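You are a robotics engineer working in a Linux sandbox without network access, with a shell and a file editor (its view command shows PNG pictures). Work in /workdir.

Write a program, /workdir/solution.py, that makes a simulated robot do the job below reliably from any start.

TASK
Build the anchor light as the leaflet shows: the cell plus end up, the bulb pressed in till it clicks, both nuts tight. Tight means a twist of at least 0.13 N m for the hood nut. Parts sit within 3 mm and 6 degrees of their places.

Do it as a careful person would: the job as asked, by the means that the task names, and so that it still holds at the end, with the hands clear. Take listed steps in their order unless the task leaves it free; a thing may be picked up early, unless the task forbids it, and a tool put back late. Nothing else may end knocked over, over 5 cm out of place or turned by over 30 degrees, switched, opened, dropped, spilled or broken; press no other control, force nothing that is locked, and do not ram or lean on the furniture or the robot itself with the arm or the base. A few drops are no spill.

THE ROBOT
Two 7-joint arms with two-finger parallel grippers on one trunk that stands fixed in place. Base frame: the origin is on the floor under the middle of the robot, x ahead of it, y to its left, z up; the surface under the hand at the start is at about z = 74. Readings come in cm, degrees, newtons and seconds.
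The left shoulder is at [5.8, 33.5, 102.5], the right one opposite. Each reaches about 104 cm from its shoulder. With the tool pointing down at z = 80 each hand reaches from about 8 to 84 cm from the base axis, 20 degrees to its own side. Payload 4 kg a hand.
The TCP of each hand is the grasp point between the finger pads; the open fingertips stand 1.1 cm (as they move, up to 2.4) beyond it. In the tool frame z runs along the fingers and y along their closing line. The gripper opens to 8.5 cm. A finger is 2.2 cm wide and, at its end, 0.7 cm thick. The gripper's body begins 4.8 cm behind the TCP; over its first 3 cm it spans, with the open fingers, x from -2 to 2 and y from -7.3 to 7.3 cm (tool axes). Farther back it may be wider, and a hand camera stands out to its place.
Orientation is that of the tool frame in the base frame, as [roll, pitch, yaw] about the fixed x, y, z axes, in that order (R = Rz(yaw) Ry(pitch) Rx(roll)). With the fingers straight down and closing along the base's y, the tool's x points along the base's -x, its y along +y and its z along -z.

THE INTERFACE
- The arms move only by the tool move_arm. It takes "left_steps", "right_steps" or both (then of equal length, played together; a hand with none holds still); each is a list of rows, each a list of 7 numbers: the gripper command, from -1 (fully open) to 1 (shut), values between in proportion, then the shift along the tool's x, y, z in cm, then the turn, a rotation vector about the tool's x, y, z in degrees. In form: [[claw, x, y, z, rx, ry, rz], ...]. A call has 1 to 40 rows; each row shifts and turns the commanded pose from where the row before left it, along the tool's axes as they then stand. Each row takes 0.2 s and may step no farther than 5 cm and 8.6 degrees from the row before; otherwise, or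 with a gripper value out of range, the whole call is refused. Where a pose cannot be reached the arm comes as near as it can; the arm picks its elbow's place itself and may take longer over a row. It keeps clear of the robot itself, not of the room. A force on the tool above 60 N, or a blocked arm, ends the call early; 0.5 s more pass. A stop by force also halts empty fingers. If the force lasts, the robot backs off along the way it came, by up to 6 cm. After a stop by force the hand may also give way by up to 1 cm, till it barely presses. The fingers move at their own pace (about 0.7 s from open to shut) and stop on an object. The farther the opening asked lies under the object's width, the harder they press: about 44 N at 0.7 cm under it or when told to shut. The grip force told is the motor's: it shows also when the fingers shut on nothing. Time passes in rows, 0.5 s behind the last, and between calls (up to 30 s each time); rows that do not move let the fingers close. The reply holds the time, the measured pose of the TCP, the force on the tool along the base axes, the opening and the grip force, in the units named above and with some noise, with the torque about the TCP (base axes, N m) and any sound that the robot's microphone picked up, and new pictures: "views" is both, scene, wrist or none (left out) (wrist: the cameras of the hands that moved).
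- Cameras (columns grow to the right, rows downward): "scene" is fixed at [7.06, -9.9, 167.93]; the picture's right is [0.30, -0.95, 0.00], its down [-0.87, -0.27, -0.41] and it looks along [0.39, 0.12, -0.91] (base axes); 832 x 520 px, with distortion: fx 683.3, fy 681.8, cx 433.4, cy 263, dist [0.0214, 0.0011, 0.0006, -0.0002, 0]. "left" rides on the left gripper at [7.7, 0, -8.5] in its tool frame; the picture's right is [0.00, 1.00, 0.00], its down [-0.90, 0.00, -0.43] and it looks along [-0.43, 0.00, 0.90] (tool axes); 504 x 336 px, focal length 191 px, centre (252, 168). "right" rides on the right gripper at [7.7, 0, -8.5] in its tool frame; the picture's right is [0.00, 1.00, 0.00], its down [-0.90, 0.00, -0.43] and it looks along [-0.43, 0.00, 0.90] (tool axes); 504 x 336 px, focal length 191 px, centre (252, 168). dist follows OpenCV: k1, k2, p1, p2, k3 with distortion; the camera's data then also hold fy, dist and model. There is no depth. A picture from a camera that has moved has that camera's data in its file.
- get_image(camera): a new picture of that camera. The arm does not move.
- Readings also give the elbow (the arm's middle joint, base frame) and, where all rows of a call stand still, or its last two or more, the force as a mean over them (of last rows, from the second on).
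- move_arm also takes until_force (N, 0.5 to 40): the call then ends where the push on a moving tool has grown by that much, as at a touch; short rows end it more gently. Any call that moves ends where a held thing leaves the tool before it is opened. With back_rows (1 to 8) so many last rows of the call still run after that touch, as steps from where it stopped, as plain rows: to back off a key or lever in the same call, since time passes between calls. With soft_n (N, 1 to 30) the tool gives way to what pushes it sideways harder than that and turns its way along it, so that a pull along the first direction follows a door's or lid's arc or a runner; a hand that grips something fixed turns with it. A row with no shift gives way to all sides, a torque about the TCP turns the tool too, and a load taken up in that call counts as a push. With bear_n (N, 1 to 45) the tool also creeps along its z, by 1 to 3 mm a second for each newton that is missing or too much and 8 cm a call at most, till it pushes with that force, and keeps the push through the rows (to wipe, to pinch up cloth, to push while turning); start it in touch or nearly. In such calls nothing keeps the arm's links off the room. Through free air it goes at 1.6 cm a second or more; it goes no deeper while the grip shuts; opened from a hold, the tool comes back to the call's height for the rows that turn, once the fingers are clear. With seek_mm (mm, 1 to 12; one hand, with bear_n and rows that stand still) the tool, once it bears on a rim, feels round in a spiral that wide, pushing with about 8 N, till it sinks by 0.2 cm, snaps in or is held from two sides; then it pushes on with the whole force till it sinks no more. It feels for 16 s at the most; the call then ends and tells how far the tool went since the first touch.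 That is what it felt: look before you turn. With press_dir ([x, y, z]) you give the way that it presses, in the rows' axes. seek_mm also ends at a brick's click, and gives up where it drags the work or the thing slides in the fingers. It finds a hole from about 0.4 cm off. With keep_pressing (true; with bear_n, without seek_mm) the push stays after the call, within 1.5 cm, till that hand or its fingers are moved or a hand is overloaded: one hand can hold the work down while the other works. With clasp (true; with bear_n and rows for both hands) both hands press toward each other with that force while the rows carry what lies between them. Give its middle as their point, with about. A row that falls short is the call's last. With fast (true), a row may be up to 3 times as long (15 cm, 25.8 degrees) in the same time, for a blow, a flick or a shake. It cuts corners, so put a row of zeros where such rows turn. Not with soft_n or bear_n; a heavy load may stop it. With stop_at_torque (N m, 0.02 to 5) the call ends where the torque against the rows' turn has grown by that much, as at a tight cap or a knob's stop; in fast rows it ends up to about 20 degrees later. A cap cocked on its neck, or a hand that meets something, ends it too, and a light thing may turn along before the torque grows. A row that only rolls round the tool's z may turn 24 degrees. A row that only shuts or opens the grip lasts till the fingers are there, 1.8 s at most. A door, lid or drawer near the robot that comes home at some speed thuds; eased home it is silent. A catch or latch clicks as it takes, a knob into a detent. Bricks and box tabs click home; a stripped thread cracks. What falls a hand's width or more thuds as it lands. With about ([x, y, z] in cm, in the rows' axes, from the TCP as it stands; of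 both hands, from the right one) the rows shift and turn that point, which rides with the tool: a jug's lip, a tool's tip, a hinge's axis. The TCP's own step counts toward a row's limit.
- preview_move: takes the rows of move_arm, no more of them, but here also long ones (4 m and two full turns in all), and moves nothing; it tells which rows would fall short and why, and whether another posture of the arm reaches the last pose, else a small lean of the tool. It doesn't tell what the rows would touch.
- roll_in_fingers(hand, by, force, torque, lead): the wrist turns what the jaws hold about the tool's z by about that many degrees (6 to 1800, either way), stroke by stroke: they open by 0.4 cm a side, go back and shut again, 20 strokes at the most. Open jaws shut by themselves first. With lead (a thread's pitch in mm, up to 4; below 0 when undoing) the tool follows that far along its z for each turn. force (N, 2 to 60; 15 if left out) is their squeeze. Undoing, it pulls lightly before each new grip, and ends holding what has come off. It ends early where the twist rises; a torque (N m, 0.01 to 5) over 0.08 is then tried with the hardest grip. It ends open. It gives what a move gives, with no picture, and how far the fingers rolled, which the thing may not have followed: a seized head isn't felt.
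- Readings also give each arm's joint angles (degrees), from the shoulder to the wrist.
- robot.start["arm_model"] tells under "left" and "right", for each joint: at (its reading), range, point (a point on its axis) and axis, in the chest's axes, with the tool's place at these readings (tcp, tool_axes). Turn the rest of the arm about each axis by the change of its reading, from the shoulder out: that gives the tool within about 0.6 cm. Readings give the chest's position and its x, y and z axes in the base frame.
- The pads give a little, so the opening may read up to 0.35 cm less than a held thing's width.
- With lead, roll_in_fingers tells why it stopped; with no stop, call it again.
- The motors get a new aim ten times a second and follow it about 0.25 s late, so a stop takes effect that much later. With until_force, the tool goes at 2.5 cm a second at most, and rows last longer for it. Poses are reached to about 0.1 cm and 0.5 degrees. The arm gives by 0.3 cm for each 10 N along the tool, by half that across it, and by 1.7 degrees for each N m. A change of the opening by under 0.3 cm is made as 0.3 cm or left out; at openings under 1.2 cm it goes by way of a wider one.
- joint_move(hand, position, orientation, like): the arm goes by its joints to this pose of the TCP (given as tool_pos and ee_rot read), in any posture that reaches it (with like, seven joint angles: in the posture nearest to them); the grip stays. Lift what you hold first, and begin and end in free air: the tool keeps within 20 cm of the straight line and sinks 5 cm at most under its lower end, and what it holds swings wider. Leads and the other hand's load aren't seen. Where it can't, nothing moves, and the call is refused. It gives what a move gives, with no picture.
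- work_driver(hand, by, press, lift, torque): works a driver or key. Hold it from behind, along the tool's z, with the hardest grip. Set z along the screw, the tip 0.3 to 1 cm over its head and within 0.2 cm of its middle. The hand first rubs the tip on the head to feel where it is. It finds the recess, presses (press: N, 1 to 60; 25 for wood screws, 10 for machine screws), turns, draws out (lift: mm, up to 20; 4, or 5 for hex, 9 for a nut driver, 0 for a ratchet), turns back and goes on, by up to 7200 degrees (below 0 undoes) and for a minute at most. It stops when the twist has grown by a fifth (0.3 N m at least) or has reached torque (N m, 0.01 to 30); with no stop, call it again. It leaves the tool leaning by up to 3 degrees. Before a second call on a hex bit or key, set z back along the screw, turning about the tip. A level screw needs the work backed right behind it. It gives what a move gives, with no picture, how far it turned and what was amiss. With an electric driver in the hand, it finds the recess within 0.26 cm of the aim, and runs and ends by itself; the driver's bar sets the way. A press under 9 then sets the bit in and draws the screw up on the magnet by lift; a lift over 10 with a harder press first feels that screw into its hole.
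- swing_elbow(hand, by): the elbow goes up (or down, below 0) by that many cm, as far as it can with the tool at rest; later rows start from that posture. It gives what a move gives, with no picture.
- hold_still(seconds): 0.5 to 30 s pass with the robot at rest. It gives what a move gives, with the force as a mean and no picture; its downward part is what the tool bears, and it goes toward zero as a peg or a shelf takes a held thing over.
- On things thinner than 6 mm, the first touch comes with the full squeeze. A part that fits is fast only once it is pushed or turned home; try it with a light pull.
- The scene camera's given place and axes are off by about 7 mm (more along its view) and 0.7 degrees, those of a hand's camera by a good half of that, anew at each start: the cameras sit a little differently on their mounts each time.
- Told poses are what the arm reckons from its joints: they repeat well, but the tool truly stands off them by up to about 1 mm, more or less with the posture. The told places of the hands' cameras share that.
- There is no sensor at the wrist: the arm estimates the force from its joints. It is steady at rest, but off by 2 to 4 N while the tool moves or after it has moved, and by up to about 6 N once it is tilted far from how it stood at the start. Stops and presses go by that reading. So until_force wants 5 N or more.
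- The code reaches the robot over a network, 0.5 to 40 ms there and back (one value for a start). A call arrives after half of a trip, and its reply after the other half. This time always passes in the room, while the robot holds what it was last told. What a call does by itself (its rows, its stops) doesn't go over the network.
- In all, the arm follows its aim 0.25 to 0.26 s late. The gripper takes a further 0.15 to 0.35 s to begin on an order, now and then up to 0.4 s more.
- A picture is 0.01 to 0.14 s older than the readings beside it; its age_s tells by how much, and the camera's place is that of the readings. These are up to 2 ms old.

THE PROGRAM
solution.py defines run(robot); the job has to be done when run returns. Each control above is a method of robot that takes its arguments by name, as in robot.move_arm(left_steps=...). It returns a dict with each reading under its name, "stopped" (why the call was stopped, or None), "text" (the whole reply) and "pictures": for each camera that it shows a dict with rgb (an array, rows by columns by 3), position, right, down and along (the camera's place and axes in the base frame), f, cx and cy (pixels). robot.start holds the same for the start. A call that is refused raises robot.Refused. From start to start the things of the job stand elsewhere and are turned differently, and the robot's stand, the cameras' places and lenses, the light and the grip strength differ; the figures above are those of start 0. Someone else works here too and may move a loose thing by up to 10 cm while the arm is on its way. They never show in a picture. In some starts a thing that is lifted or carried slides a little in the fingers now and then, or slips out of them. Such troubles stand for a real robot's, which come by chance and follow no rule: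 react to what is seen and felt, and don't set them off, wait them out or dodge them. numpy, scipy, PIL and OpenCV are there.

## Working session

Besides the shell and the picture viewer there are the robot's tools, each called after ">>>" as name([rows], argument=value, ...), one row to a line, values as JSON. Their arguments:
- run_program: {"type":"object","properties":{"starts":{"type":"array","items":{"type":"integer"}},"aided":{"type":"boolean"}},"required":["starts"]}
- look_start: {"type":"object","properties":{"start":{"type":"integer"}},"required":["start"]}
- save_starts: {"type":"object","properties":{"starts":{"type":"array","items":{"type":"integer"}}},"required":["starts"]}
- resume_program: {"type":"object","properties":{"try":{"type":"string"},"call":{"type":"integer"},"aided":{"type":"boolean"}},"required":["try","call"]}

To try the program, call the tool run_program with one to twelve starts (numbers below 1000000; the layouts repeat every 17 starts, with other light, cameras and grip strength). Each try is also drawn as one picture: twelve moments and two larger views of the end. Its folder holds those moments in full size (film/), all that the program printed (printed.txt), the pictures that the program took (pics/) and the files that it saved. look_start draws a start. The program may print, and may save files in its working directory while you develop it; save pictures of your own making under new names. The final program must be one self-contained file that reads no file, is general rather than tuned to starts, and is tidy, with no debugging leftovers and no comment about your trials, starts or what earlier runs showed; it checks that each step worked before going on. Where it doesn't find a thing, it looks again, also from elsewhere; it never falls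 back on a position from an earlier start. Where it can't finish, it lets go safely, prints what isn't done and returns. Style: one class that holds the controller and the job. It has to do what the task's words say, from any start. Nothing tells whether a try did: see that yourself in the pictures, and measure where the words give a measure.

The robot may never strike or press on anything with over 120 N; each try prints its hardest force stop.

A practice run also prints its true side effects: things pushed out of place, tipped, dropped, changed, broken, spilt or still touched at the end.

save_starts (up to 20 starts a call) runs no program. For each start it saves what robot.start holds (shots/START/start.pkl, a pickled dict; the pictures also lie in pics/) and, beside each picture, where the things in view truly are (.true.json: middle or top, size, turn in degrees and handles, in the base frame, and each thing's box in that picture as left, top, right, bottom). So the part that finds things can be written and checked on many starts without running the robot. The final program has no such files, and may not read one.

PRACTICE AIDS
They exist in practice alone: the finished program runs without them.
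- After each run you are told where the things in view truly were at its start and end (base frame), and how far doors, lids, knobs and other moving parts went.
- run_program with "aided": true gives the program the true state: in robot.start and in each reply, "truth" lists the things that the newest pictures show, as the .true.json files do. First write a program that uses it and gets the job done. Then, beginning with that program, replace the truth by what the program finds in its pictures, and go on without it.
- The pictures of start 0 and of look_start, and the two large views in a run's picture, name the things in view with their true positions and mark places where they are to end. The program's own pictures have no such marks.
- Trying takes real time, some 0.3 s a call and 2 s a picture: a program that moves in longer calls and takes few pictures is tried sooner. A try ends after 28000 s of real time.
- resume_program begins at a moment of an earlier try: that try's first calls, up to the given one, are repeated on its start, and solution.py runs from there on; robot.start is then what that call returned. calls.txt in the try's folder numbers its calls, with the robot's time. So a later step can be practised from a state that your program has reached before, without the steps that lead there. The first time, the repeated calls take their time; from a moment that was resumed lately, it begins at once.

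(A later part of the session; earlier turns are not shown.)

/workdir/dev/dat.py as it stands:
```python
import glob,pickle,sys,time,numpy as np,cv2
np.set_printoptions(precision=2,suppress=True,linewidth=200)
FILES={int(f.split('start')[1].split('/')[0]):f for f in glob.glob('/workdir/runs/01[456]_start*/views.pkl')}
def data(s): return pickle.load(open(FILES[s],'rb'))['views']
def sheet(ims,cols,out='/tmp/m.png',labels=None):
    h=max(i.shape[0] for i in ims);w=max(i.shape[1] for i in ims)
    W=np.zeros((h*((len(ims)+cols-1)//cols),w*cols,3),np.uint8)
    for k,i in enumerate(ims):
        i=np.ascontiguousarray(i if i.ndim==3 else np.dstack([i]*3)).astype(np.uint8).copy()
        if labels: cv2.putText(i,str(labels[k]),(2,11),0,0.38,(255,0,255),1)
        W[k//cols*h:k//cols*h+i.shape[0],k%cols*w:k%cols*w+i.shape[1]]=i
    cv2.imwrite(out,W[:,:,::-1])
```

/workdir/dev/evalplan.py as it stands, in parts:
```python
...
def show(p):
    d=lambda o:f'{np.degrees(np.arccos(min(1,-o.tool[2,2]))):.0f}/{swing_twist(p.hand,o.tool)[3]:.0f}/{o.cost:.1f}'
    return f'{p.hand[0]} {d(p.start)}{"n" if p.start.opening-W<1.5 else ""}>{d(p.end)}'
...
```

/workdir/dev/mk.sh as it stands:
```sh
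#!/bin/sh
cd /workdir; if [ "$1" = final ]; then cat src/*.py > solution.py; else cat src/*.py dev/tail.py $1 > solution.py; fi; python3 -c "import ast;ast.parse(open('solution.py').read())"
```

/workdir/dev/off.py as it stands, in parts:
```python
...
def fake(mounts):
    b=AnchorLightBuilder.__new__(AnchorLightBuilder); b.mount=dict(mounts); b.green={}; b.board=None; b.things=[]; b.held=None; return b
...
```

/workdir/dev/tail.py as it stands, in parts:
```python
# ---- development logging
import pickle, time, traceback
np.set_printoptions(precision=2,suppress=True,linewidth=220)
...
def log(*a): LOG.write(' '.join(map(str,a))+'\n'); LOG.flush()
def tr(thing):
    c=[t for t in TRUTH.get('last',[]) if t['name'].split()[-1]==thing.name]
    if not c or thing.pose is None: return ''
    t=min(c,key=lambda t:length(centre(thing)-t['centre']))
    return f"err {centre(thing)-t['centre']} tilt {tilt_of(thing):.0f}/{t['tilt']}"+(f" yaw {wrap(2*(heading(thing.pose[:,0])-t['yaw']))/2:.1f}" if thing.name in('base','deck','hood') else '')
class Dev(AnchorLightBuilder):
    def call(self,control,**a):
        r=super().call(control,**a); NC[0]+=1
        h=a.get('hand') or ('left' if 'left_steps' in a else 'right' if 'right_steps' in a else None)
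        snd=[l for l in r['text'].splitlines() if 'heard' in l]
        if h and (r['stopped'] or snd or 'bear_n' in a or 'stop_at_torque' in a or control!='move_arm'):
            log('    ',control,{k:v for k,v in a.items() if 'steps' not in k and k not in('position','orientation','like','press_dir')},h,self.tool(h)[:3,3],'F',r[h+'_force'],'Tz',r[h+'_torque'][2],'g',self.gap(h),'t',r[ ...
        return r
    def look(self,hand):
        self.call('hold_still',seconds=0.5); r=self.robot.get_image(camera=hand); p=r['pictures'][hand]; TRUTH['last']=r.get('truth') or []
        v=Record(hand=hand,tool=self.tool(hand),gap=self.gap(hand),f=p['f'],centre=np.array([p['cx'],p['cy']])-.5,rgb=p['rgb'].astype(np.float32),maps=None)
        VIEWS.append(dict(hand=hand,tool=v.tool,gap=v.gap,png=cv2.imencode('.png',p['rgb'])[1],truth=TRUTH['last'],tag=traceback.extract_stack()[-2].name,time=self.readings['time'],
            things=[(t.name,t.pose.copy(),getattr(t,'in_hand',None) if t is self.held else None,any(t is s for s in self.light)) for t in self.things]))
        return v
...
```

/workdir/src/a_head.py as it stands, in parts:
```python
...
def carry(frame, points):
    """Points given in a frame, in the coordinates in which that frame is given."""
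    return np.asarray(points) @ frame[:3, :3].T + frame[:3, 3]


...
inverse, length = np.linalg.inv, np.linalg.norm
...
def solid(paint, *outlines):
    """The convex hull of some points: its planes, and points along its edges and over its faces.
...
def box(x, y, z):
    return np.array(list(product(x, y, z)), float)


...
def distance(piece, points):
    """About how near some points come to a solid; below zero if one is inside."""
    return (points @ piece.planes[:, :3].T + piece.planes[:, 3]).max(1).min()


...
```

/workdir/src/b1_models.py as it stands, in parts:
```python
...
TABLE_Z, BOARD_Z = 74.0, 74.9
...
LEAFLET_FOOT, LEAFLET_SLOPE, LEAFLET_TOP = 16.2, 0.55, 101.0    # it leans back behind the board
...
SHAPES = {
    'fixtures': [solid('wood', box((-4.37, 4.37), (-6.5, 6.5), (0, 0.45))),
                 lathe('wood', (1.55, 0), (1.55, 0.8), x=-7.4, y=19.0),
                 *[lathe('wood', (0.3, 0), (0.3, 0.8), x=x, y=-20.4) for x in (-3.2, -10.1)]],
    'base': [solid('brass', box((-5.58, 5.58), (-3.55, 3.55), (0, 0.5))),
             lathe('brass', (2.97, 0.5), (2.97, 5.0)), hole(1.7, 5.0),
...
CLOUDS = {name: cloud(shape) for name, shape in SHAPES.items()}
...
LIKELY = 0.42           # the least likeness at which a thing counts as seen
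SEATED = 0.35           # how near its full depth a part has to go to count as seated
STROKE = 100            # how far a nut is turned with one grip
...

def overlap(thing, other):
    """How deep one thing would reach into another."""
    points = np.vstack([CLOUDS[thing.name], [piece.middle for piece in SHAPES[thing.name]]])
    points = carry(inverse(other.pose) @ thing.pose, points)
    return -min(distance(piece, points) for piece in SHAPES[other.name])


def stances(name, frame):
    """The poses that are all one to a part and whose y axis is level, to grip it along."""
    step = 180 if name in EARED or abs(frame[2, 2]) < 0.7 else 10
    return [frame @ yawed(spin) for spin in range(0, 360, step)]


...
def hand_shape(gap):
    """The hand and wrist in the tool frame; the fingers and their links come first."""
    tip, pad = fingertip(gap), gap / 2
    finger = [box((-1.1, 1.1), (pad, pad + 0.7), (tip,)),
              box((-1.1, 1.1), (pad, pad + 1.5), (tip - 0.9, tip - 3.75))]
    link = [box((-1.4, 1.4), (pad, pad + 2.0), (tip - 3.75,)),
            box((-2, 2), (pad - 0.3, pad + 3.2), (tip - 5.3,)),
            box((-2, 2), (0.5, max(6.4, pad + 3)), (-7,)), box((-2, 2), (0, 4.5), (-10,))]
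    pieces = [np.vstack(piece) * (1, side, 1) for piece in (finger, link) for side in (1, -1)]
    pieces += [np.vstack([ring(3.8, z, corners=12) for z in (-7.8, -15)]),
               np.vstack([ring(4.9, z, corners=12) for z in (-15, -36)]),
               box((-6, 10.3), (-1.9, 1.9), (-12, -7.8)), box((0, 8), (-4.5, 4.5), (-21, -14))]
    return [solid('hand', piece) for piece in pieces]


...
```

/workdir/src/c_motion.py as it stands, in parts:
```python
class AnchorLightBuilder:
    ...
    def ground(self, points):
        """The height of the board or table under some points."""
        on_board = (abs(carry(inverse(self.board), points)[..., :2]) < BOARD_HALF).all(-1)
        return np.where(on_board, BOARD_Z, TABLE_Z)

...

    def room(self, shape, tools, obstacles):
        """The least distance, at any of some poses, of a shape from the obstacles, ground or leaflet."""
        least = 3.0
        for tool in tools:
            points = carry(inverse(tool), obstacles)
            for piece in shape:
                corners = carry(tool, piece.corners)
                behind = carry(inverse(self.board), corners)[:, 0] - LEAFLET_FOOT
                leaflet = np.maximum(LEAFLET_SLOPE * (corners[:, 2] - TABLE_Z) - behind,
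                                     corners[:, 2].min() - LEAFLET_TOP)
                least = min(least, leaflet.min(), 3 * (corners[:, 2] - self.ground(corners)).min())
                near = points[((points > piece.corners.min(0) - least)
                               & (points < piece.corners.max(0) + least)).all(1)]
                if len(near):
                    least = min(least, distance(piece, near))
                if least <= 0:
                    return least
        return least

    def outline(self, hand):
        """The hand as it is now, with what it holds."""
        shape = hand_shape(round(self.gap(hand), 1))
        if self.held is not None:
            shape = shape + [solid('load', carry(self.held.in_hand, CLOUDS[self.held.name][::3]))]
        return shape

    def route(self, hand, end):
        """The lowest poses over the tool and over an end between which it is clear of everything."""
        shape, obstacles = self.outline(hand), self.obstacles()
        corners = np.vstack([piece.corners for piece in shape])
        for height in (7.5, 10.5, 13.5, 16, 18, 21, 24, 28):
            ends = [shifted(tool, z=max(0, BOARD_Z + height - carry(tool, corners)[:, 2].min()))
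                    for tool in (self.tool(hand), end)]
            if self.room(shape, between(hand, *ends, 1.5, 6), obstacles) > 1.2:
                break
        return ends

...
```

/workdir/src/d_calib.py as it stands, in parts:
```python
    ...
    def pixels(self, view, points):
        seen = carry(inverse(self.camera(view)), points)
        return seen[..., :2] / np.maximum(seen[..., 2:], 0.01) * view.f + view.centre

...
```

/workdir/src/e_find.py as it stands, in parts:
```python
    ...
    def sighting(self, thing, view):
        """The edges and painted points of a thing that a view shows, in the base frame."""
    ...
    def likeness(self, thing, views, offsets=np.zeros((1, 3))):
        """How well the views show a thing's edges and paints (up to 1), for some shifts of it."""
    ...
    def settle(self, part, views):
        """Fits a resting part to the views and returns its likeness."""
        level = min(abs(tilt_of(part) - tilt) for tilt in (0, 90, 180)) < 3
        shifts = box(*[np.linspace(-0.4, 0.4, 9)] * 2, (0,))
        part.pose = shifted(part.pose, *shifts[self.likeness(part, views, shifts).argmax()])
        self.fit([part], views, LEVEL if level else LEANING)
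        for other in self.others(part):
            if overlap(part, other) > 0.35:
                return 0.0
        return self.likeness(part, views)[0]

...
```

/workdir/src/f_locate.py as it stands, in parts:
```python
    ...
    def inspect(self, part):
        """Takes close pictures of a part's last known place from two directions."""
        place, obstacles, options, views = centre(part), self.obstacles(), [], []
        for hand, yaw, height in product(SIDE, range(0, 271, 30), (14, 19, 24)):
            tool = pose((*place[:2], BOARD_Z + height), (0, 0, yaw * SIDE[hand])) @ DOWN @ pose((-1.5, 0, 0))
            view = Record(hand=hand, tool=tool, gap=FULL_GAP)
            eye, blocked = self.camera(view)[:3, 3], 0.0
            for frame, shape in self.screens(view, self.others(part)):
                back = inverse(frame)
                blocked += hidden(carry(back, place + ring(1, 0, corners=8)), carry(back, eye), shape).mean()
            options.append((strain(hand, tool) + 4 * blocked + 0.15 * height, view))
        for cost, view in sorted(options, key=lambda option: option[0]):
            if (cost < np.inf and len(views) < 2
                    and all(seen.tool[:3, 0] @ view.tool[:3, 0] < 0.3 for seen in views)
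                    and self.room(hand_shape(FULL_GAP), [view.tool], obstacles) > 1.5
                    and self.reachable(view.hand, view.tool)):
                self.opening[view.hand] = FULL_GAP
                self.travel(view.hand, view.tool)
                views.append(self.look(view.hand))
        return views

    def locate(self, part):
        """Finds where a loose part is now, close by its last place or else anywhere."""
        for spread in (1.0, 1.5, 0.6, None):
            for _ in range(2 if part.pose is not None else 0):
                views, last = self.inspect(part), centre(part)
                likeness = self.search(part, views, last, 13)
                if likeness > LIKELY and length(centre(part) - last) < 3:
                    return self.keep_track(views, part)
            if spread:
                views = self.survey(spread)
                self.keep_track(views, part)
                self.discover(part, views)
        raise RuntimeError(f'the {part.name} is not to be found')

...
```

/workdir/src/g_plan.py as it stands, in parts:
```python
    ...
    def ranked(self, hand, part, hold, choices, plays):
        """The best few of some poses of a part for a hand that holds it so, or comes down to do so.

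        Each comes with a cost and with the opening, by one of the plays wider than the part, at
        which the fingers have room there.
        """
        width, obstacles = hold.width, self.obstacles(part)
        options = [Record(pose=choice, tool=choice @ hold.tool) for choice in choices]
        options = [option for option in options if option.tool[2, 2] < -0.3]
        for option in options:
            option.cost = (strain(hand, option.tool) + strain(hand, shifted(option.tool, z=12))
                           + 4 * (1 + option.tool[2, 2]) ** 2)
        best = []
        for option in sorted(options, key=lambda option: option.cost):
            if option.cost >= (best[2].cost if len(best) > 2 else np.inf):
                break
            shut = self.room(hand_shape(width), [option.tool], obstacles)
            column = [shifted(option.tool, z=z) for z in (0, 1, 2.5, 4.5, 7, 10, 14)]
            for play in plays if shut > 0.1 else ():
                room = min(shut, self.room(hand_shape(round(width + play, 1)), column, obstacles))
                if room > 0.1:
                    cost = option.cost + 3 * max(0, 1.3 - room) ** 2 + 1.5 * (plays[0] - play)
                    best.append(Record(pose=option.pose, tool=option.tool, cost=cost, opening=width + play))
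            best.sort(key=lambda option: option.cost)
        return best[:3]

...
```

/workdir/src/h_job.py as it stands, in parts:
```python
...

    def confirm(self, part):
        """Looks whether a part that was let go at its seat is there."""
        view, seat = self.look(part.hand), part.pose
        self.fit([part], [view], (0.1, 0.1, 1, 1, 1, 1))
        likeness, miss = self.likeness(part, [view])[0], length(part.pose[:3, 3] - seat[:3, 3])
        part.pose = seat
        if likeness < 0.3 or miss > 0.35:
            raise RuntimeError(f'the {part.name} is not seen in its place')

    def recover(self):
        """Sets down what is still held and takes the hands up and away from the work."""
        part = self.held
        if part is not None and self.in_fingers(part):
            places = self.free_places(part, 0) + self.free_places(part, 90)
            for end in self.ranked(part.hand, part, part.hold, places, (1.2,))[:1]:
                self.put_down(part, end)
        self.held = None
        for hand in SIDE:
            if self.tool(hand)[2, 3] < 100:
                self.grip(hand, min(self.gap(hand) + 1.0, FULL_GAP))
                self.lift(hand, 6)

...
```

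```bash
cd /workdir; head -75 runs/017_start17/log.txt | cut -c1-230; ls runs/017_start17
```

```text
     joint_move {'hand': 'right'} right [ 40.01 -48.03 108.02] F [-1.4, -0.3, -0.1] Tz -0.08 g 8.52 t 3.8 | None []
     joint_move {'hand': 'left'} left [ 39.96  48.01 108.03] F [-0.3, -1.5, -0.7] Tz 0.02 g 8.52 t 7.8 | None []
  settle base v10 0.65 [46.52 -4.99 82.46] err [0.02 0.01 0.06] tilt 0/0 yaw -0.0
  search deck r48 v10 0.81 [57.61  7.47 76.92] tilt 0 err [ 0.01 -0.03  0.02] tilt 0/0 yaw -0.3 4.2s
  search hood r48 v10 0.68 [57.12 -3.97 76.8 ] tilt 0 err [0.02 0.03 0.1 ] tilt 0/0 yaw 0.1 2.1s
  search lens r48 v10 0.69 [ 55.28 -22.67  78.06] tilt 0 err [0.08 0.03 0.06] tilt 0/0 3.1s
  search cell r48 v10 0.71 [34.64 10.   77.92] tilt 0 err [0.04 0.   0.02] tilt 0/0 1.1s
  search bulb r48 v10 0.52 [36.9  21.92 74.95] tilt 90 err [0.   0.12 0.05] tilt 90/90 1.0s
  search nut r48 v10 0.79 [ 35.2  -19.8   75.94] tilt 0 err [0.   0.   0.04] tilt 0/0 1.8s
  search nut r48 v10 0.63 [ 60.28 -15.71  75.91] tilt 0 err [0.08 0.09 0.01] tilt 0/0 1.8s
  search cell r13 v12 0.72 [34.6  10.06 77.84] tilt 0 err [ 0.    0.06 -0.06] tilt 0/0 0.8s
PLAN cell right seats=True [34.61 10.07 81.86] lean 0 yaw -114 cost 0.3 open 5.5 -> [46.52 -4.99 82.55] lean 0 yaw -130 cost 3.1 open 4.5 5.7s t=91.7
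  settle cell v13 0.74 [34.59 10.08 77.88] err [-0.01  0.08 -0.02] tilt 0/0
    lower -0.05 [-0.05  0.11]
    gap 3.28 49.8 Tz -0.09 yaw -111
    gap 3.28 49.6 Tz 0.08 yaw -111
    gap 3.28 49.6 Tz -0.14 yaw -130
  fit/aim cell v14 0.63 moved [ 0.04  0.   -0.05] [-0.1  -0.18  0.  ] err [-0.03  0.05 -0.04] tilt 0/1
  fit/seat base v14 0.62 moved [0.05 0.11 0.01] [ 0.04 -0.06  0.36] err [0.07 0.12 0.07] tilt 0/0 yaw 0.3
     move_arm {'until_force': 7} right [46.57 -4.89 82.35] F [-0.9, -0.6, 0.4] Tz -0.05 g 3.28 t 118.8 | stopped in row 25 (right hand): the force on the tool changed by as much as was asked; the commanded pose now lies on the row
    lower 0.69 [-0.03 -0.03]
  fit/confirm cell v15 0.63 moved [0.09 0.02 0.12] [-0.19  0.55  0.02] err [0.15 0.14 0.27] tilt 1/0
  search deck r13 v17 0.75 [57.61  7.52 76.89] tilt 0 err [ 0.01  0.02 -0.01] tilt 0/0 yaw -0.3 1.4s
PLAN deck left seats=True [57.6   7.51 79.96] lean 0 yaw 179 cost 0.8 open 4.6 -> [46.57 -4.88 85.07] lean 0 yaw 90 cost 0.8 open 3.6 3.2s t=135.9
  settle deck v18 0.73 [57.61  7.51 76.88] err [ 0.01  0.01 -0.02] tilt 0/0 yaw -0.4
    lower -0.02 [0.02 0.06]
    gap 2.48 49.6 Tz 0.03 yaw 179
    gap 2.48 49.8 Tz -0.13 yaw 179
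    gap 2.48 50.1 Tz 0.09 yaw 90
  fit/aim deck v19 0.67 moved [-0.    0.01  0.05] [ 0.03 -0.69  0.06] err [ 0.    0.   -0.03] tilt 1/1 yaw -0.2
  fit/seat base v19 0.51 moved [-0.14 -0.13  0.  ] [-0.01  0.04  0.35] err [-0.08 -0.01  0.07] tilt 0/0 yaw 0.7
     move_arm {'until_force': 7} left [46.49 -5.05 84.99] F [-0.3, -0.3, 0.2] Tz 0.12 g 2.48 t 166.8 | stopped in row 39 (left hand): the force on the tool changed by as much as was asked; the commanded pose now lies on the row's 
    lower 0.69 [ 0.05 -0.05]
  fit/confirm deck v20 0.67 moved [ 0.04 -0.04 -0.12] [-0.38 -0.18 -0.37] err [-0.04  0.04 -0.02] tilt 0/0 yaw -0.7
  search bulb r13 v22 0.58 [36.89 21.86 74.94] tilt 90 err [-0.01  0.06  0.04] tilt 90/90 0.7s
PLAN bulb left seats=True [38.26 23.28 76.6 ] lean 45 yaw 226 cost 2.9 open 4.1 -> [46.41 -3.35 86.63] lean 45 yaw 91 cost 5.1 open 3.1 1.5s t=182.2
  settle bulb v23 0.45 [37.02 21.92 74.97] err [0.12 0.12 0.07] tilt 90/90
    lower 0.01 [ 0.04 -0.01]
    gap 1.88 18.1 Tz 0.34 yaw 229
    gap 1.88 18.2 Tz 0.1 yaw 229
    gap 1.88 17.6 Tz 0.1 yaw 91
  fit/aim bulb v24 0.62 moved [-0.02 -0.    0.1 ] [0.   0.23 0.05] err [0.03 0.01 0.15] tilt 0/2
  fit/seat base v24 0.49 moved [ 0.02  0.03 -0.  ] [-0.03 -0.01 -0.21] err [-0.06  0.01  0.07] tilt 0/0 yaw 0.5
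     move_arm {'until_force': 7} left [46.48 -3.29 86.77] F [0.2, 0.5, 3.8] Tz 0.14 g 1.88 t 210.5 | stopped in row 13 (left hand): the force on the tool changed by as much as was asked; the commanded pose now lies on the row's li
    lower 0.84 [ 0.05 -0.02]
  fit/confirm bulb v25 0.59 moved [0.03 0.52 3.42] [-2.58  0.77 -0.02] err [-0.02  0.54  3.47] tilt 3/0
TROUBLE RuntimeError: the bulb is not seen in its place 214.2
  search bulb r13 v27 0.38 [55.84 -1.28 75.83] tilt 90 err [ 9.34  3.72 -8.77] tilt 90/0 0.8s
  search bulb r13 v29 0.39 [57.41 -8.15 75.82] tilt 90 err [10.91 -3.15 -8.78] tilt 90/0 0.7s
  search bulb r48 v39 0.41 [58.53 -6.53 75.83] tilt 90 err [12.03 -1.53 -8.77] tilt 90/0 2.1s
  search bulb r13 v41 0.00 [58.53 -6.53 75.83] tilt 90 err [12.03 -1.53 -8.77] tilt 90/0 0.2s
  search bulb r13 v43 0.00 [58.53 -6.53 75.83] tilt 90 err [12.03 -1.53 -8.77] tilt 90/0 0.2s
  search bulb r48 v53 0.37 [58.47 -6.58 75.83] tilt 90 err [11.97 -1.58 -8.77] tilt 90/0 2.0s
  search bulb r48 v63 0.41 [58.47 -6.63 75.85] tilt 90 err [11.97 -1.63 -8.75] tilt 90/0 1.9s
  search bulb r13 v65 0.38 [57.88 -0.97 75.82] tilt 90 err [11.38  4.03 -8.78] tilt 90/0 0.8s
  search bulb r13 v67 0.00 [57.88 -0.97 75.82] tilt 90 err [11.38  4.03 -8.78] tilt 90/0 0.2s
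TROUBLE RuntimeError: the bulb is not to be found 454.7
  search bulb r13 v69 0.00 [57.88 -0.97 75.82] tilt 90 err [11.38  4.03 -8.78] tilt 90/0 0.2s
  search bulb r13 v71 0.00 [57.88 -0.97 75.82] tilt 90 err [11.38  4.03 -8.78] tilt 90/0 0.2s
  search bulb r48 v81 0.39 [58.51 -6.52 75.82] tilt 90 err [12.01 -1.52 -8.78] tilt 90/0 2.3s
  search bulb r13 v83 0.33 [59.54 -2.83 77.26] tilt 0 err [13.04  2.17 -7.34] tilt 0/0 0.7s
  search bulb r13 v85 0.39 [57.28 -1.23 75.84] tilt 90 err [10.78  3.77 -8.76] tilt 90/0 0.8s
  search bulb r48 v95 0.39 [58.48 -6.61 75.82] tilt 90 err [11.98 -1.61 -8.78] tilt 90/0 2.1s
  search bulb r13 v97 0.38 [57.87 -0.98 75.82] tilt 90 err [11.37  4.02 -8.78] tilt 90/0 0.6s
  search bulb r13 v99 0.40 [58.63 -1.58 77.24] tilt 0 err [12.13  3.42 -7.36] tilt 0/0 0.6s
  search bulb r48 v109 0.41 [58.48 -6.65 75.85] tilt 90 err [11.98 -1.65 -8.75] tilt 90/0 1.8s
  search bulb r13 v111 0.44 [57.26 -1.29 75.84] tilt 90 err [10.76  3.71 -8.76] tilt 90/0 0.7s
  search bulb r13 v113 0.00 [57.26 -1.29 75.84] tilt 90 err [10.76  3.71 -8.76] tilt 90/0 0.2s
TROUBLE RuntimeError: the bulb is not to be found 718.6
  search bulb r13 v115 0.00 [57.26 -1.29 75.84] tilt 90 err [10.76  3.71 -8.76] tilt 90/0 0.2s
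  search bulb r13 v117 0.30 [59.64 -2.92 77.25] tilt 0 err [13.14  2.08 -7.35] tilt 0/0 0.6s
  search bulb r48 v127 0.39 [58.53 -6.55 75.83] tilt 90 err [12.03 -1.55 -8.77] tilt 90/0 2.1s
  search bulb r13 v129 0.33 [59.53 -2.8  77.26] tilt 0 err [13.03  2.2  -7.34] tilt 0/0 0.6s
  search bulb r13 v131 0.37 [56.72  0.04 75.82] tilt 90 err [10.22  5.04 -8.78] tilt 90/0 0.7s
  search bulb r48 v141 0.37 [58.36 -6.5  75.83] tilt 90 err [11.86 -1.5  -8.77] tilt 90/0 2.1s
calls.txt
film
film.png
log.txt
pics
printed.txt
solution.py
views.pkl
```

```bash
cd /workdir; cat >> dev/off.py <<'E'
def load(run):
    import glob
    d=pickle.load(open(glob.glob(f'/workdir/runs/{run}*/views.pkl')[0],'rb')); b=fake(d['mount']); b.green=d['green']; b.board=d['board']; V=[]
    for v in d['views']:
        r=Record(hand=v['hand'],tool=v['tool'],gap=v['gap'],f=191.1,centre=np.array([251.5,167.5]),rgb=cv2.imdecode(v['png'],1).astype(np.float32) if len(d['views'])<120 or len(V)<60 else None,maps=None,tag=v['tag'],truth=v['truth'],time=v['time'])
        r.things=[Record(name=n,pose=(v['tool']@ih if ih is not None else p),held=ih is not None,seated=se) for n,p,ih,se in v['things']]; V.append(r)
    return b,V
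def full(b,v,k=1.0):
    b.things=v.things; im=cv2.resize(v.rgb,None,fx=k,fy=k,interpolation=cv2.INTER_CUBIC); im=(255*(np.clip(im,0,255)/255)**.85).astype(np.uint8)
    for t in v.things:
        for p in (b.pixels(v,b.sighting(t,v).points)+.5)*k-.5: cv2.circle(im,(int(p[0]*8),int(p[1]*8)),5,(255,0,0),-1,cv2.LINE_AA,3)
    return im
E
cat > /tmp/t3.py <<'E'
exec(open('/workdir/dev/off.py').read())
b,V=load(sys.argv[1]); ims=[];L=[]
for i in map(int,sys.argv[2:]):
    v=V[i]; ims.append(full(b,v,1.4)[:, 100:-100]); L.append(f'{i} {v.tag}')
sheet(ims,3,labels=L)
E
python3 /tmp/t3.py 017 14 15 19 23 24 25
```

```text
(no output)
```

View /tmp/m.png

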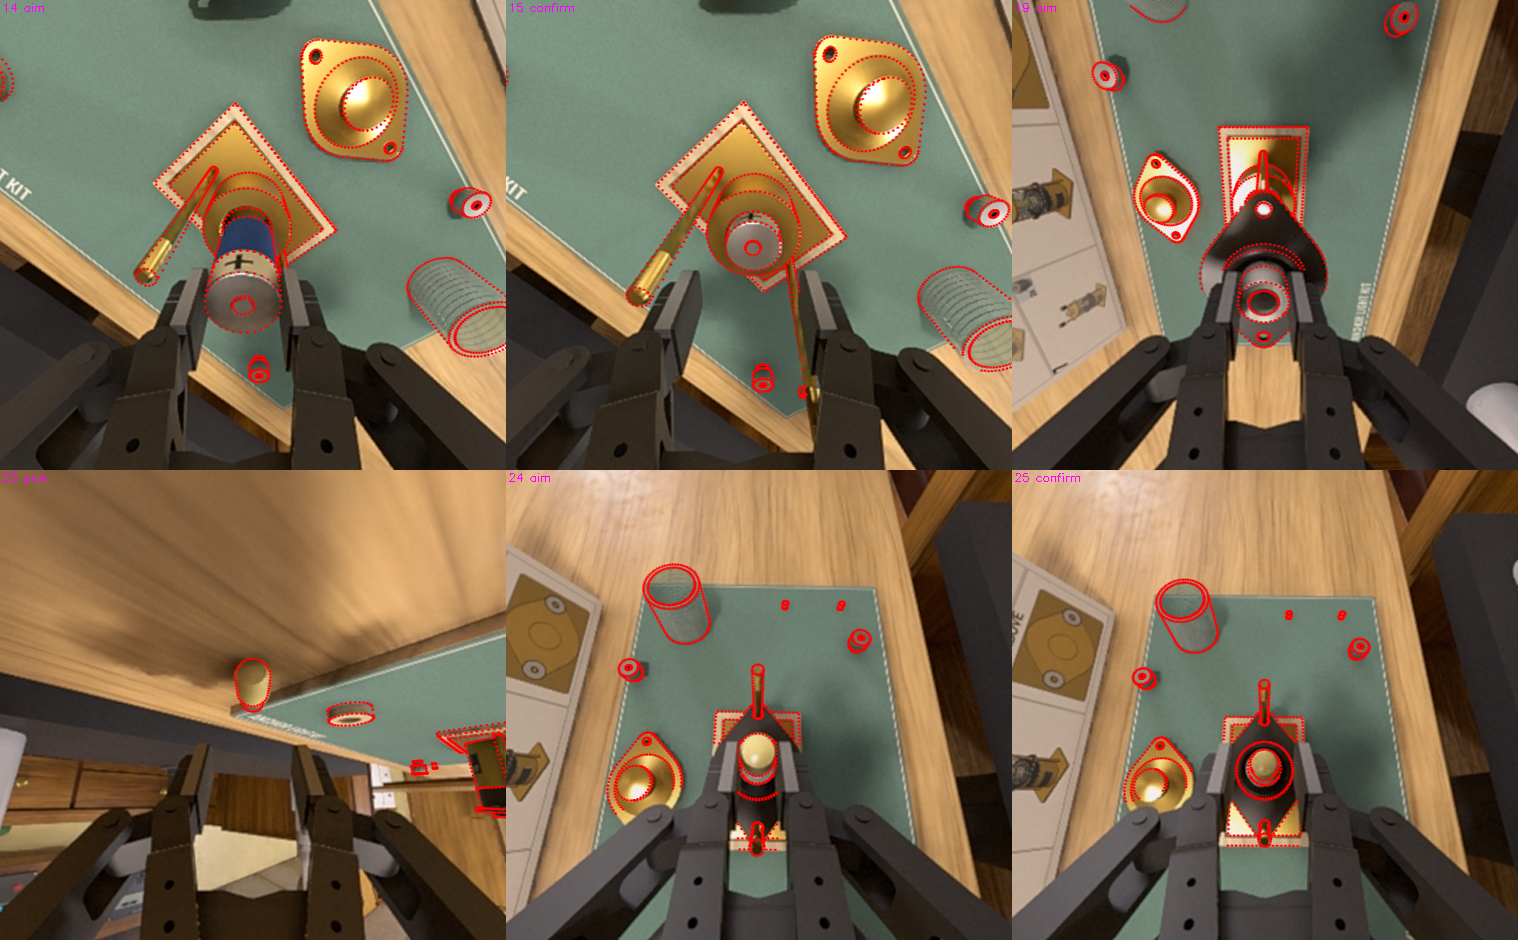

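```bash
cd /workdir; python3 - <<'E'
p='src/b1_models.py'; s=open(p).read()
old=s[s.index("def overlap("):s.index("def stances(")]
new='''def overlap(thing, other):
    """How deep one thing would reach into another."""
    points = np.vstack([CLOUDS[thing.name], [piece.middle for piece in SHAPES[thing.name]]])
    points = carry(inverse(other.pose) @ thing.pose, points)
    return -min(distance(piece, points) for piece in SHAPES[other.name])


'''
s=s.replace(old,new)
open(p,'w').write(s)
p='src/e_find.py'; s=open(p).read()
s=s.replace("if overlap(part, other) > 0.35:","if max(overlap(part, other), overlap(other, part)) > 0.35:")
open(p,'w').write(s)

p='src/c_motion.py'; s=open(p).read()
s=s.replace('''                near = points[((points > piece.corners.min(0) - least)
                               & (points < piece.corners.max(0) + least)).all(1)]
                if len(near):
                    least = min(least, distance(piece, near))
''','''                margin = 0.5 if piece.paint == 'hand' else 0.0
                near = points[((points > piece.corners.min(0) - least - margin)
                               & (points < piece.corners.max(0) + least + margin)).all(1)]
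                if len(near):
                    least = min(least, distance(piece, near) - margin)
''')
open(p,'w').write(s)
p='src/b1_models.py'; s=open(p).read()
s=s.replace("    return [solid('hand', piece) for piece in pieces]","    return [solid('finger' if i < 2 else 'hand', piece) for i, piece in enumerate(pieces)]")
open(p,'w').write(s)

p='src/f_locate.py'; s=open(p).read()
s=s.replace("raise RuntimeError(f'the {part.name} is not to be found')","raise LookupError(f'the {part.name} is not to be found')")
open(p,'w').write(s)

p='src/h_job.py'; s=open(p).read()
old=s[s.index("    def confirm(self"):s.index("    def recover(")]
new='''    def confirm(self, part):
        """Looks whether a part that was let go at its seat is there, if need be from other sides."""
        shifts = box(*[(-0.1, 0, 0.1)] * 3)
        if (self.likeness(part, [self.look(part.hand)], shifts).max() < SEEN_SEATED
                and self.likeness(part, self.inspect(part), shifts).max() < SEEN_SEATED):
            raise RuntimeError(f'the {part.name} is not seen in its place')

'''
s=s.replace(old,new)
open(p,'w').write(s)
p='src/b1_models.py'; s=open(p).read()
s=s.replace("SEATED = 0.35  ","SEEN_SEATED = 0.3\nSEATED = 0.35  ")
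open(p,'w').write(s)
p='dev/tail.py'; s=open(p).read()
s=s.replace("    def recover(self):","""    def likeness(self,thing,views,offsets=np.zeros((1,3))):
        r=super().likeness(thing,views,offsets)
        if sys._getframe(1).f_code.co_name=='confirm': log(f'  confirm {thing.name} v{len(VIEWS)-1} {r.max():.2f}',tr(thing))
        return r
    def recover(self):""").replace("import pickle, time, traceback","import pickle, sys, time, traceback")
s=s.replace("'|',r['stopped'],snd)","'|',(r['stopped'] or '')[:75],snd)")
open(p,'w').write(s)
E
export OMP_NUM_THREADS=1 OPENBLAS_NUM_THREADS=1; python3 dev/evalplan.py | cut -c1-330; dev/mk.sh
```

```text
17 cell r 0/-118/0.3>0/-130/4.4 | deck l 0/179/0.8>0/90/0.8 | bulb l 45/227/2.8>45/180/5.5 | lens r 0/-141/0.2>0/-120/0.3 | hood r 0/-134/0.9>0/-140/0.5 | nut l 0/89/1.1>0/140/5.0 | nut r 0/-133/1.9>0/-40/5.5 16s
18 cell r 0/-119/0.0>0/-130/5.0 | deck l 0/193/0.2>0/80/1.0 | bulb l 0/223/2.9>0/150/0.1 + l 45/240/4.0>45/180/5.5 | lens r 1/-129/0.4>0/-120/1.0 | hood r 0/-111/0.5>0/-180/1.5 | nut l 0/124/1.3>0/140/5.1 | nut r 0/-130/4.9n>0/-40/6.2 17s
19 cell r 45/-0/3.5>45/-90/1.7 + l 0/130/0.6>0/130/5.3 | deck r 0/-105/1.2>0/-100/0.2 | bulb l 45/262/6.0>45/180/5.2 | lens r 0/-149/0.2>0/-120/0.2 | hood r 0/-158/0.6>0/-120/0.3 | nut r 0/-184/0.1>0/-40/5.4 | nut r 20/-208/1.8>20/-150/0.3 + r 0/-140/0.2>0/-40/5.5 20s
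20 cell r 0/-120/0.4>0/-120/4.4 | deck l 0/70/0.4>0/110/0.3 | bulb r 35/-59/4.1>55/-10/6.3 | lens r 0/-131/0.6>0/-120/0.3 | hood r 0/-146/0.1>0/-80/0.5 | nut l 0/121/2.7>0/140/4.4 | nut r 0/-18/3.8>0/-40/5.2 15s
21 cell l 0/113/0.1>0/130/4.6 | deck l 0/163/0.1>0/90/0.5 | bulb l 45/101/4.4>45/10/5.6 | lens l 0/131/1.0>0/120/0.5 | hood r 0/-114/0.1>0/-130/0.8 | nut r 0/-140/0.1>0/-40/5.6 | nut r 0/-140/0.1>0/-40/6.1 15s
22 cell l 0/120/0.7>0/130/4.4 | deck r 13/-91/1.2>0/-100/0.8 | bulb l 35/110/4.5>55/10/6.7 | lens l 0/120/0.1>0/120/0.3 | hood r 0/-117/0.2>0/-130/1.3 | nut l 0/169/1.0>0/140/4.4 | nut l 20/163/4.4>20/190/0.4 + l 0/140/0.1>0/140/4.8 18s
23 cell l 0/133/0.3>0/130/5.4 | deck l 0/122/1.8>0/110/1.4 | bulb l 45/248/6.0n>45/180/5.2 | lens r 0/-151/0.0>0/-120/0.7 | hood r 0/-105/0.1>0/-130/1.0 | nut r 0/-106/0.9>0/-40/6.0 | nut r 20/-212/2.4>20/-30/1.1 + r 0/-140/0.2>0/-40/6.4 17s
24 cell r 0/-111/0.0>0/-120/4.6 | deck l 0/114/0.0>0/100/0.1 | bulb r 45/-207/10.3n>45/-180/5.9 | lens l 0/112/0.1>0/120/0.1 | hood r 0/-103/0.1>0/-140/0.8 | nut l 0/123/0.4>0/140/4.2 | nut l 0/92/1.2>0/140/4.5 14s
25 cell l 0/124/0.3>0/130/4.6 | deck l 0/175/0.1>0/80/0.5 | bulb r 35/-126/6.9n>55/-10/6.4 | lens r 0/-125/0.0>0/-120/0.5 | hood r 0/-161/0.3>0/-100/0.8 | nut r 0/-131/1.0>0/-40/5.6 | nut r 0/-141/0.6>0/-40/6.1 16s
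26 cell l 0/133/0.3>0/130/4.7 | deck l 0/148/0.9>0/70/0.9 | bulb l 35/115/5.4>55/10/6.4 | lens l 0/129/0.9>0/120/0.7 | hood l 0/90/1.7>0/140/1.0 | nut r 0/-138/0.2>0/-40/6.5 | nut l 0/35/5.9>0/140/4.8 12s
27 cell r 0/-103/0.3>0/-130/4.4 | deck r 0/-85/0.2>0/-100/0.3 | bulb l 45/254/3.8>45/180/5.5 | lens r 0/-139/0.3>0/-120/0.3 | hood r 0/-117/0.6>0/-180/0.6 | nut l 0/16/4.8>0/140/5.0 | nut r 0/-143/1.0>0/-40/5.5 16s
28 cell r 35/-179/2.7>55/-210/1.2 + l 0/120/0.0>0/130/4.3 | deck l 0/171/0.1>0/100/0.1 | bulb l 0/170/1.0>0/30/2.1 + l 0/120/0.2>0/120/0.1 + l 35/120/5.5>55/10/7.6 | lens l 0/120/1.1>0/120/0.0 | hood l 0/153/1.4>0/110/0.1 | nut l 0/121/0.2>0/140/4.2 | nut l 0/120/0.8>0/140/4.3 18s
29 cell l 0/134/0.8>0/130/4.3 | deck l 0/77/0.2>0/110/0.2 | bulb r 35/-43/6.7>55/-10/6.1 | lens r 0/-130/0.2>0/-120/0.5 | hood l 0/126/0.9>0/120/0.2 | nut l 0/143/0.8>0/140/4.2 | nut l 0/98/1.3>0/140/4.5 14s
30 cell l 1/144/0.5>0/130/4.4 | deck l 0/61/0.5>0/70/0.6 | bulb r 35/-144/2.8>55/-10/6.2 | lens r 1/-131/0.5>0/-120/0.9 | hood r 0/-161/0.1>0/-100/1.2 | nut l 0/10/6.4>0/140/4.4 | nut l 0/129/1.6>0/140/4.9 11s
31 cell r 0/-93/0.1>0/-130/4.3 | deck r 0/-131/1.6>0/-100/0.2 | bulb l 45/53/4.7>45/180/5.2 | lens r 0/-134/0.9>0/-120/0.2 | hood r 0/-167/0.4>0/-80/0.4 | nut r 0/-133/0.6>0/-40/5.4 | nut r 0/-91/5.4n>0/-40/5.5 12s
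32 cell l 0/117/0.2>0/120/4.9 | deck r 0/-98/0.1>0/-100/0.1 | bulb r 20/-134/0.9>70/-20/8.1 | lens r 0/-151/1.1>0/-120/0.0 | hood r 0/-164/0.1>0/-100/0.1 | nut r 0/-181/1.5>0/-40/5.2 | nut r 0/-32/3.2>0/-40/5.2 12s
33 cell l 0/131/0.1>0/130/5.1 | deck l 0/155/0.1>0/100/1.1 | bulb l 0/131/3.0>0/30/2.3 + l 35/120/4.3>55/10/6.3 | lens r 0/-140/0.1>0/-120/2.4 | hood l 0/50/0.6>0/140/1.6 | nut l 0/121/0.5>0/140/5.4 | nut l 0/139/2.6>0/140/6.2 10s
```

```bash
cd /workdir; python3 - <<'E'
p='src/c_motion.py'; s=open(p).read()
old=s[s.index("    def room(self"):s.index("    def outline(")]
new='''    def room(self, shape, tools, obstacles):
        """How near each piece of a shape comes, at some poses, to the obstacles, ground or leaflet.

        It counts up to ROOMY. A finger's height over the ground is well known and counts threefold.
        """
        rooms = np.full(len(shape), ROOMY)
        for tool in tools:
            points = carry(inverse(tool), obstacles)
            for i, piece in enumerate(shape):
                corners = carry(tool, piece.corners)
                behind = carry(inverse(self.board), corners)[:, 0] - LEAFLET_FOOT
                leaflet = np.maximum(LEAFLET_SLOPE * (corners[:, 2] - TABLE_Z) - behind,
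                                     corners[:, 2].min() - LEAFLET_TOP).min()
                height = (corners[:, 2] - self.ground(corners)).min() * (3 if piece.paint == 'finger' else 1)
                near = points[((points > piece.corners.min(0) - rooms[i])
                               & (points < piece.corners.max(0) + rooms[i])).all(1)]
                rooms[i] = min(rooms[i], leaflet, height, distance(piece, near) if len(near) else ROOMY)
                if rooms[i] <= 0:
                    return rooms
        return rooms

'''
s=s.replace(old,new)
s=s.replace("obstacles) > 1.2:","obstacles).min() > 1.5:")
open(p,'w').write(s)
p='src/f_locate.py'; s=open(p).read()
s=s.replace("obstacles) > 1.5\n","obstacles).min() > 1.5\n")
open(p,'w').write(s)
p='src/b1_models.py'; s=open(p).read()
s=s.replace("SEEN_SEATED = 0.3\n","SEEN_SEATED = 0.3\nROOMY = 1.8             # more room than this round the hand is no gain\n")
open(p,'w').write(s)
p='src/g_plan.py'; s=open(p).read()
old=s[s.index("            for play in plays if shut"):s.index("            best.sort(")]
new='''            for play in plays if shut.min() > 0.1 else ():
                rooms = np.minimum(shut, self.room(hand_shape(round(width + play, 1)), column, obstacles))
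                if rooms.min() > 0.1:
                    cost = (option.cost + 1.5 * (plays[0] - play) + 2 * (np.maximum(1.2 - rooms[:2], 0) ** 2).sum()
                            + 2 * ((ROOMY - rooms[2:]) ** 2).sum())
                    best.append(Record(pose=option.pose, tool=option.tool, cost=cost, opening=width + play, rooms=rooms))
'''
s=s.replace(old,new)
open(p,'w').write(s)
p='dev/evalplan.py'; s=open(p).read()
s=s.replace("{o.cost:.1f}'","{o.rooms[:2].min():.1f},{o.rooms[2:].min():.1f}'")
open(p,'w').write(s)
E
export OMP_NUM_THREADS=1 OPENBLAS_NUM_THREADS=1; python3 dev/evalplan.py | cut -c1-400; dev/mk.sh
```

```text
17 cell r 0/-118/1.8,1.8>0/-100/0.3,0.6 | deck l 0/179/1.8,1.8>0/90/1.2,1.8 | bulb l 35/227/0.6,1.8>55/190/0.2,1.0 | lens r 0/-141/1.8,1.8>0/-120/1.8,1.8 | hood r 0/-134/1.8,1.8>0/-140/1.2,1.8 | nut l 0/99/1.1,1.8>0/140/0.1,1.8 | nut r 0/-93/0.9,1.6n>0/-40/0.1,1.8 15s
18 cell r 0/-119/1.8,1.8>0/-100/0.3,0.6 | deck l 0/193/1.8,1.8>0/80/1.2,1.7 | bulb l 0/223/0.5,1.8>0/150/1.4,1.8 + l 45/240/0.5,1.7>45/180/0.3,1.2 | lens r 1/-129/1.8,1.8>0/-120/1.8,1.8 | hood r 0/-101/1.8,1.8>0/-170/1.1,1.8 | nut l 0/124/1.8,1.8>0/140/0.1,1.8 | nut r 0/-90/0.7,1.4n>0/-40/0.1,1.8 16s
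19 cell r 35/-0/0.9,1.8>55/-80/1.8,1.8 + l 0/130/1.8,1.8>0/100/0.3,0.6 | deck r 0/-105/1.8,1.8>0/-100/1.2,1.7 | bulb l 35/82/0.2,1.8>55/10/0.2,1.0 | lens r 0/-149/1.8,1.8>0/-120/1.8,1.8 | hood r 0/-158/1.8,1.8>0/-120/1.8,1.8 | nut r 0/-184/1.8,1.8>0/-40/0.1,1.8 | nut r 0/-218/0.6,0.1>0/-40/0.1,1.8 15s
20 cell r 0/-120/1.8,1.8>0/-100/0.3,0.6 | deck l 0/70/1.8,1.8>0/110/1.2,1.6 | bulb r 35/-59/0.3,1.8>55/-10/0.2,1.1 | lens r 0/-131/1.8,1.8>0/-120/1.8,1.8 | hood r 0/-146/1.8,1.8>0/-80/1.8,1.8 | nut l 0/121/1.8,1.8>0/140/0.1,1.8 | nut r 0/-18/0.9,1.8>0/-40/0.1,1.8 15s
21 cell l 0/113/1.8,1.8>0/100/0.3,0.6 | deck l 0/163/1.8,1.8>0/90/1.2,1.8 | bulb l 35/101/0.4,1.7>55/10/0.2,1.0 | lens l 0/131/1.8,1.8>0/120/1.8,1.8 | hood r 0/-114/1.8,1.8>0/-130/1.7,1.8 | nut r 0/-140/1.7,1.8>0/-40/0.1,1.8 | nut r 0/-140/1.8,1.8>0/-40/0.1,1.8 15s
22 cell l 0/120/1.8,1.8>0/100/0.3,0.6 | deck r 13/-91/1.8,1.8>0/-100/1.2,1.7 | bulb l 35/110/0.6,1.8>55/10/0.2,1.0 | lens l 0/120/1.8,1.8>0/120/1.8,1.8 | hood r 0/-127/1.8,1.8>0/-140/1.2,1.8 | nut l 0/169/1.8,1.3>0/140/0.1,1.8 | nut r 20/-207/1.2,1.1>20/-30/1.8,1.8 + r 0/-130/1.8,1.8>0/-40/0.1,1.8 19s
23 cell l 0/133/1.8,1.8>0/100/0.3,0.6 | deck l 0/102/1.1,1.6>0/90/1.2,1.8 | bulb l 45/248/0.4,1.8n>45/180/0.3,1.2 | lens r 0/-151/1.8,1.8>0/-120/1.8,1.8 | hood r 0/-115/1.8,1.8>0/-140/1.2,1.8 | nut r 0/-196/0.9,1.8>0/-40/0.1,1.8 | nut r 20/-212/1.0,1.6>20/-30/1.8,1.7 + r 0/-140/1.8,1.8>0/-40/0.1,1.8 18s
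24 cell r 0/-111/1.8,1.8>0/-100/0.3,0.6 | deck l 0/114/1.8,1.8>0/100/1.2,1.7 | bulb r 35/-27/0.2,1.8n>55/-10/0.2,1.1 | lens l 0/112/1.8,1.8>0/120/1.8,1.8 | hood r 0/-103/1.8,1.8>0/-140/1.2,1.8 | nut l 0/123/1.8,1.8>0/140/0.1,1.8 | nut l 0/102/1.1,1.8>0/140/0.1,1.8 15s
25 cell l 0/124/1.8,1.8>0/100/0.3,0.6 | deck l 0/175/1.8,1.8>0/80/1.2,1.7 | bulb r 35/-126/0.2,1.8n>55/-10/0.2,1.1 | lens r 0/-125/1.7,1.8>0/-120/1.8,1.8 | hood r 0/-161/1.8,1.8>0/-100/1.8,1.8 | nut r 0/-161/0.9,1.8>0/-40/0.1,1.8 | nut r 0/-141/1.8,1.8>0/-40/0.1,1.8 16s
26 cell l 0/133/1.8,1.8>0/100/0.3,0.6 | deck l 0/148/1.8,1.5>0/70/1.2,1.6 | bulb l 35/115/0.2,1.8>55/10/0.2,1.0 | lens l 0/129/1.8,1.8>0/120/1.8,1.8 | hood l 0/120/1.8,1.8>0/170/1.1,1.8 | nut r 0/-138/1.8,1.8>0/-40/0.1,1.8 | nut l 0/35/0.7,1.4>0/140/0.1,1.8 13s
27 cell r 0/-103/1.8,1.8>0/-100/0.3,0.6 | deck r 0/-85/1.8,1.8>0/-100/1.2,1.7 | bulb l 45/254/0.6,1.8>45/180/0.3,1.2 | lens r 0/-139/1.8,1.8>0/-120/1.8,1.8 | hood r 0/-107/1.8,1.8>0/-170/1.1,1.8 | nut l 0/26/0.6,1.6>0/140/0.1,1.8 | nut r 0/-143/0.8,1.8>0/-40/0.1,1.8 17s
28 cell r 45/-179/1.1,1.8>45/-210/1.8,1.8 + l 0/120/1.8,1.8>0/100/0.3,0.6 | deck l 0/161/1.8,1.8>0/90/1.2,1.8 | bulb r 35/-100/0.6,0.5>55/-10/0.2,0.8 | lens l 0/120/1.8,1.8>0/120/1.8,1.8 | hood l 0/143/1.8,1.8>0/100/1.8,1.8 | nut l 0/121/1.8,1.8>0/140/0.1,1.8 | nut l 0/120/0.9,1.8>0/140/0.1,1.8 17s
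29 cell l 0/134/1.8,1.8>0/100/0.3,0.6 | deck l 0/77/1.8,1.8>0/110/1.2,1.6 | bulb r 35/-43/0.2,1.8>55/-10/0.2,1.1 | lens r 0/-130/1.8,1.8>0/-120/1.8,1.8 | hood l 0/126/1.8,1.4>0/120/1.8,1.8 | nut l 0/103/1.1,1.8>0/140/0.1,1.8 | nut l 0/98/1.7,1.8>0/140/0.1,1.8 18s
30 cell l 1/144/1.8,1.8>0/100/0.3,0.6 | deck l 0/61/1.8,1.8>0/70/1.2,1.6 | bulb r 35/-144/0.6,1.8>55/-10/0.2,1.1 | lens r 1/-131/1.8,1.8>0/-120/1.8,1.8 | hood r 0/-161/1.8,1.8>0/-100/1.8,1.8 | nut l 0/10/0.7,1.5>0/140/0.1,1.8 | nut l 0/129/0.9,1.7>0/140/0.1,1.8 15s
31 cell r 0/-93/1.8,1.8>0/-100/0.3,0.6 | deck r 0/-131/1.8,1.8>0/-100/1.2,1.7 | bulb l 45/53/0.2,1.7>45/180/0.3,1.2 | lens r 0/-134/1.8,1.8>0/-120/1.8,1.8 | hood r 0/-167/1.8,1.8>0/-80/1.8,1.8 | nut r 0/-153/0.9,1.8>0/-40/0.1,1.8 | nut r 0/-91/0.4,1.1n>0/-40/0.1,1.8 14s
32 cell l 0/117/1.8,1.8>0/100/0.3,0.6 | deck r 0/-98/1.8,1.8>0/-100/1.2,1.7 | bulb r 20/-134/0.9,1.8>70/-20/0.1,1.1 | lens r 0/-151/1.8,1.8>0/-120/1.8,1.8 | hood r 0/-154/1.8,1.8>0/-90/1.8,1.8 | nut r 0/-181/1.3,1.8>0/-40/0.1,1.8 | nut r 0/-32/0.7,1.6>0/-40/0.1,1.8 15s
33 cell l 0/131/1.8,1.8>0/100/0.3,0.6 | deck l 0/155/1.8,1.8>0/100/1.2,1.7 | bulb l 0/221/0.1,1.8>0/120/1.4,1.8 + l 35/120/0.6,1.8>55/10/0.2,1.0 | lens r 0/-140/1.8,1.8>0/-120/1.8,1.8 | hood l 0/50/1.8,1.8>0/140/1.2,1.8 | nut l 0/121/1.8,1.8>0/140/0.1,1.8 | nut l 0/129/0.9,1.8>0/140/0.1,1.8 13s
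```

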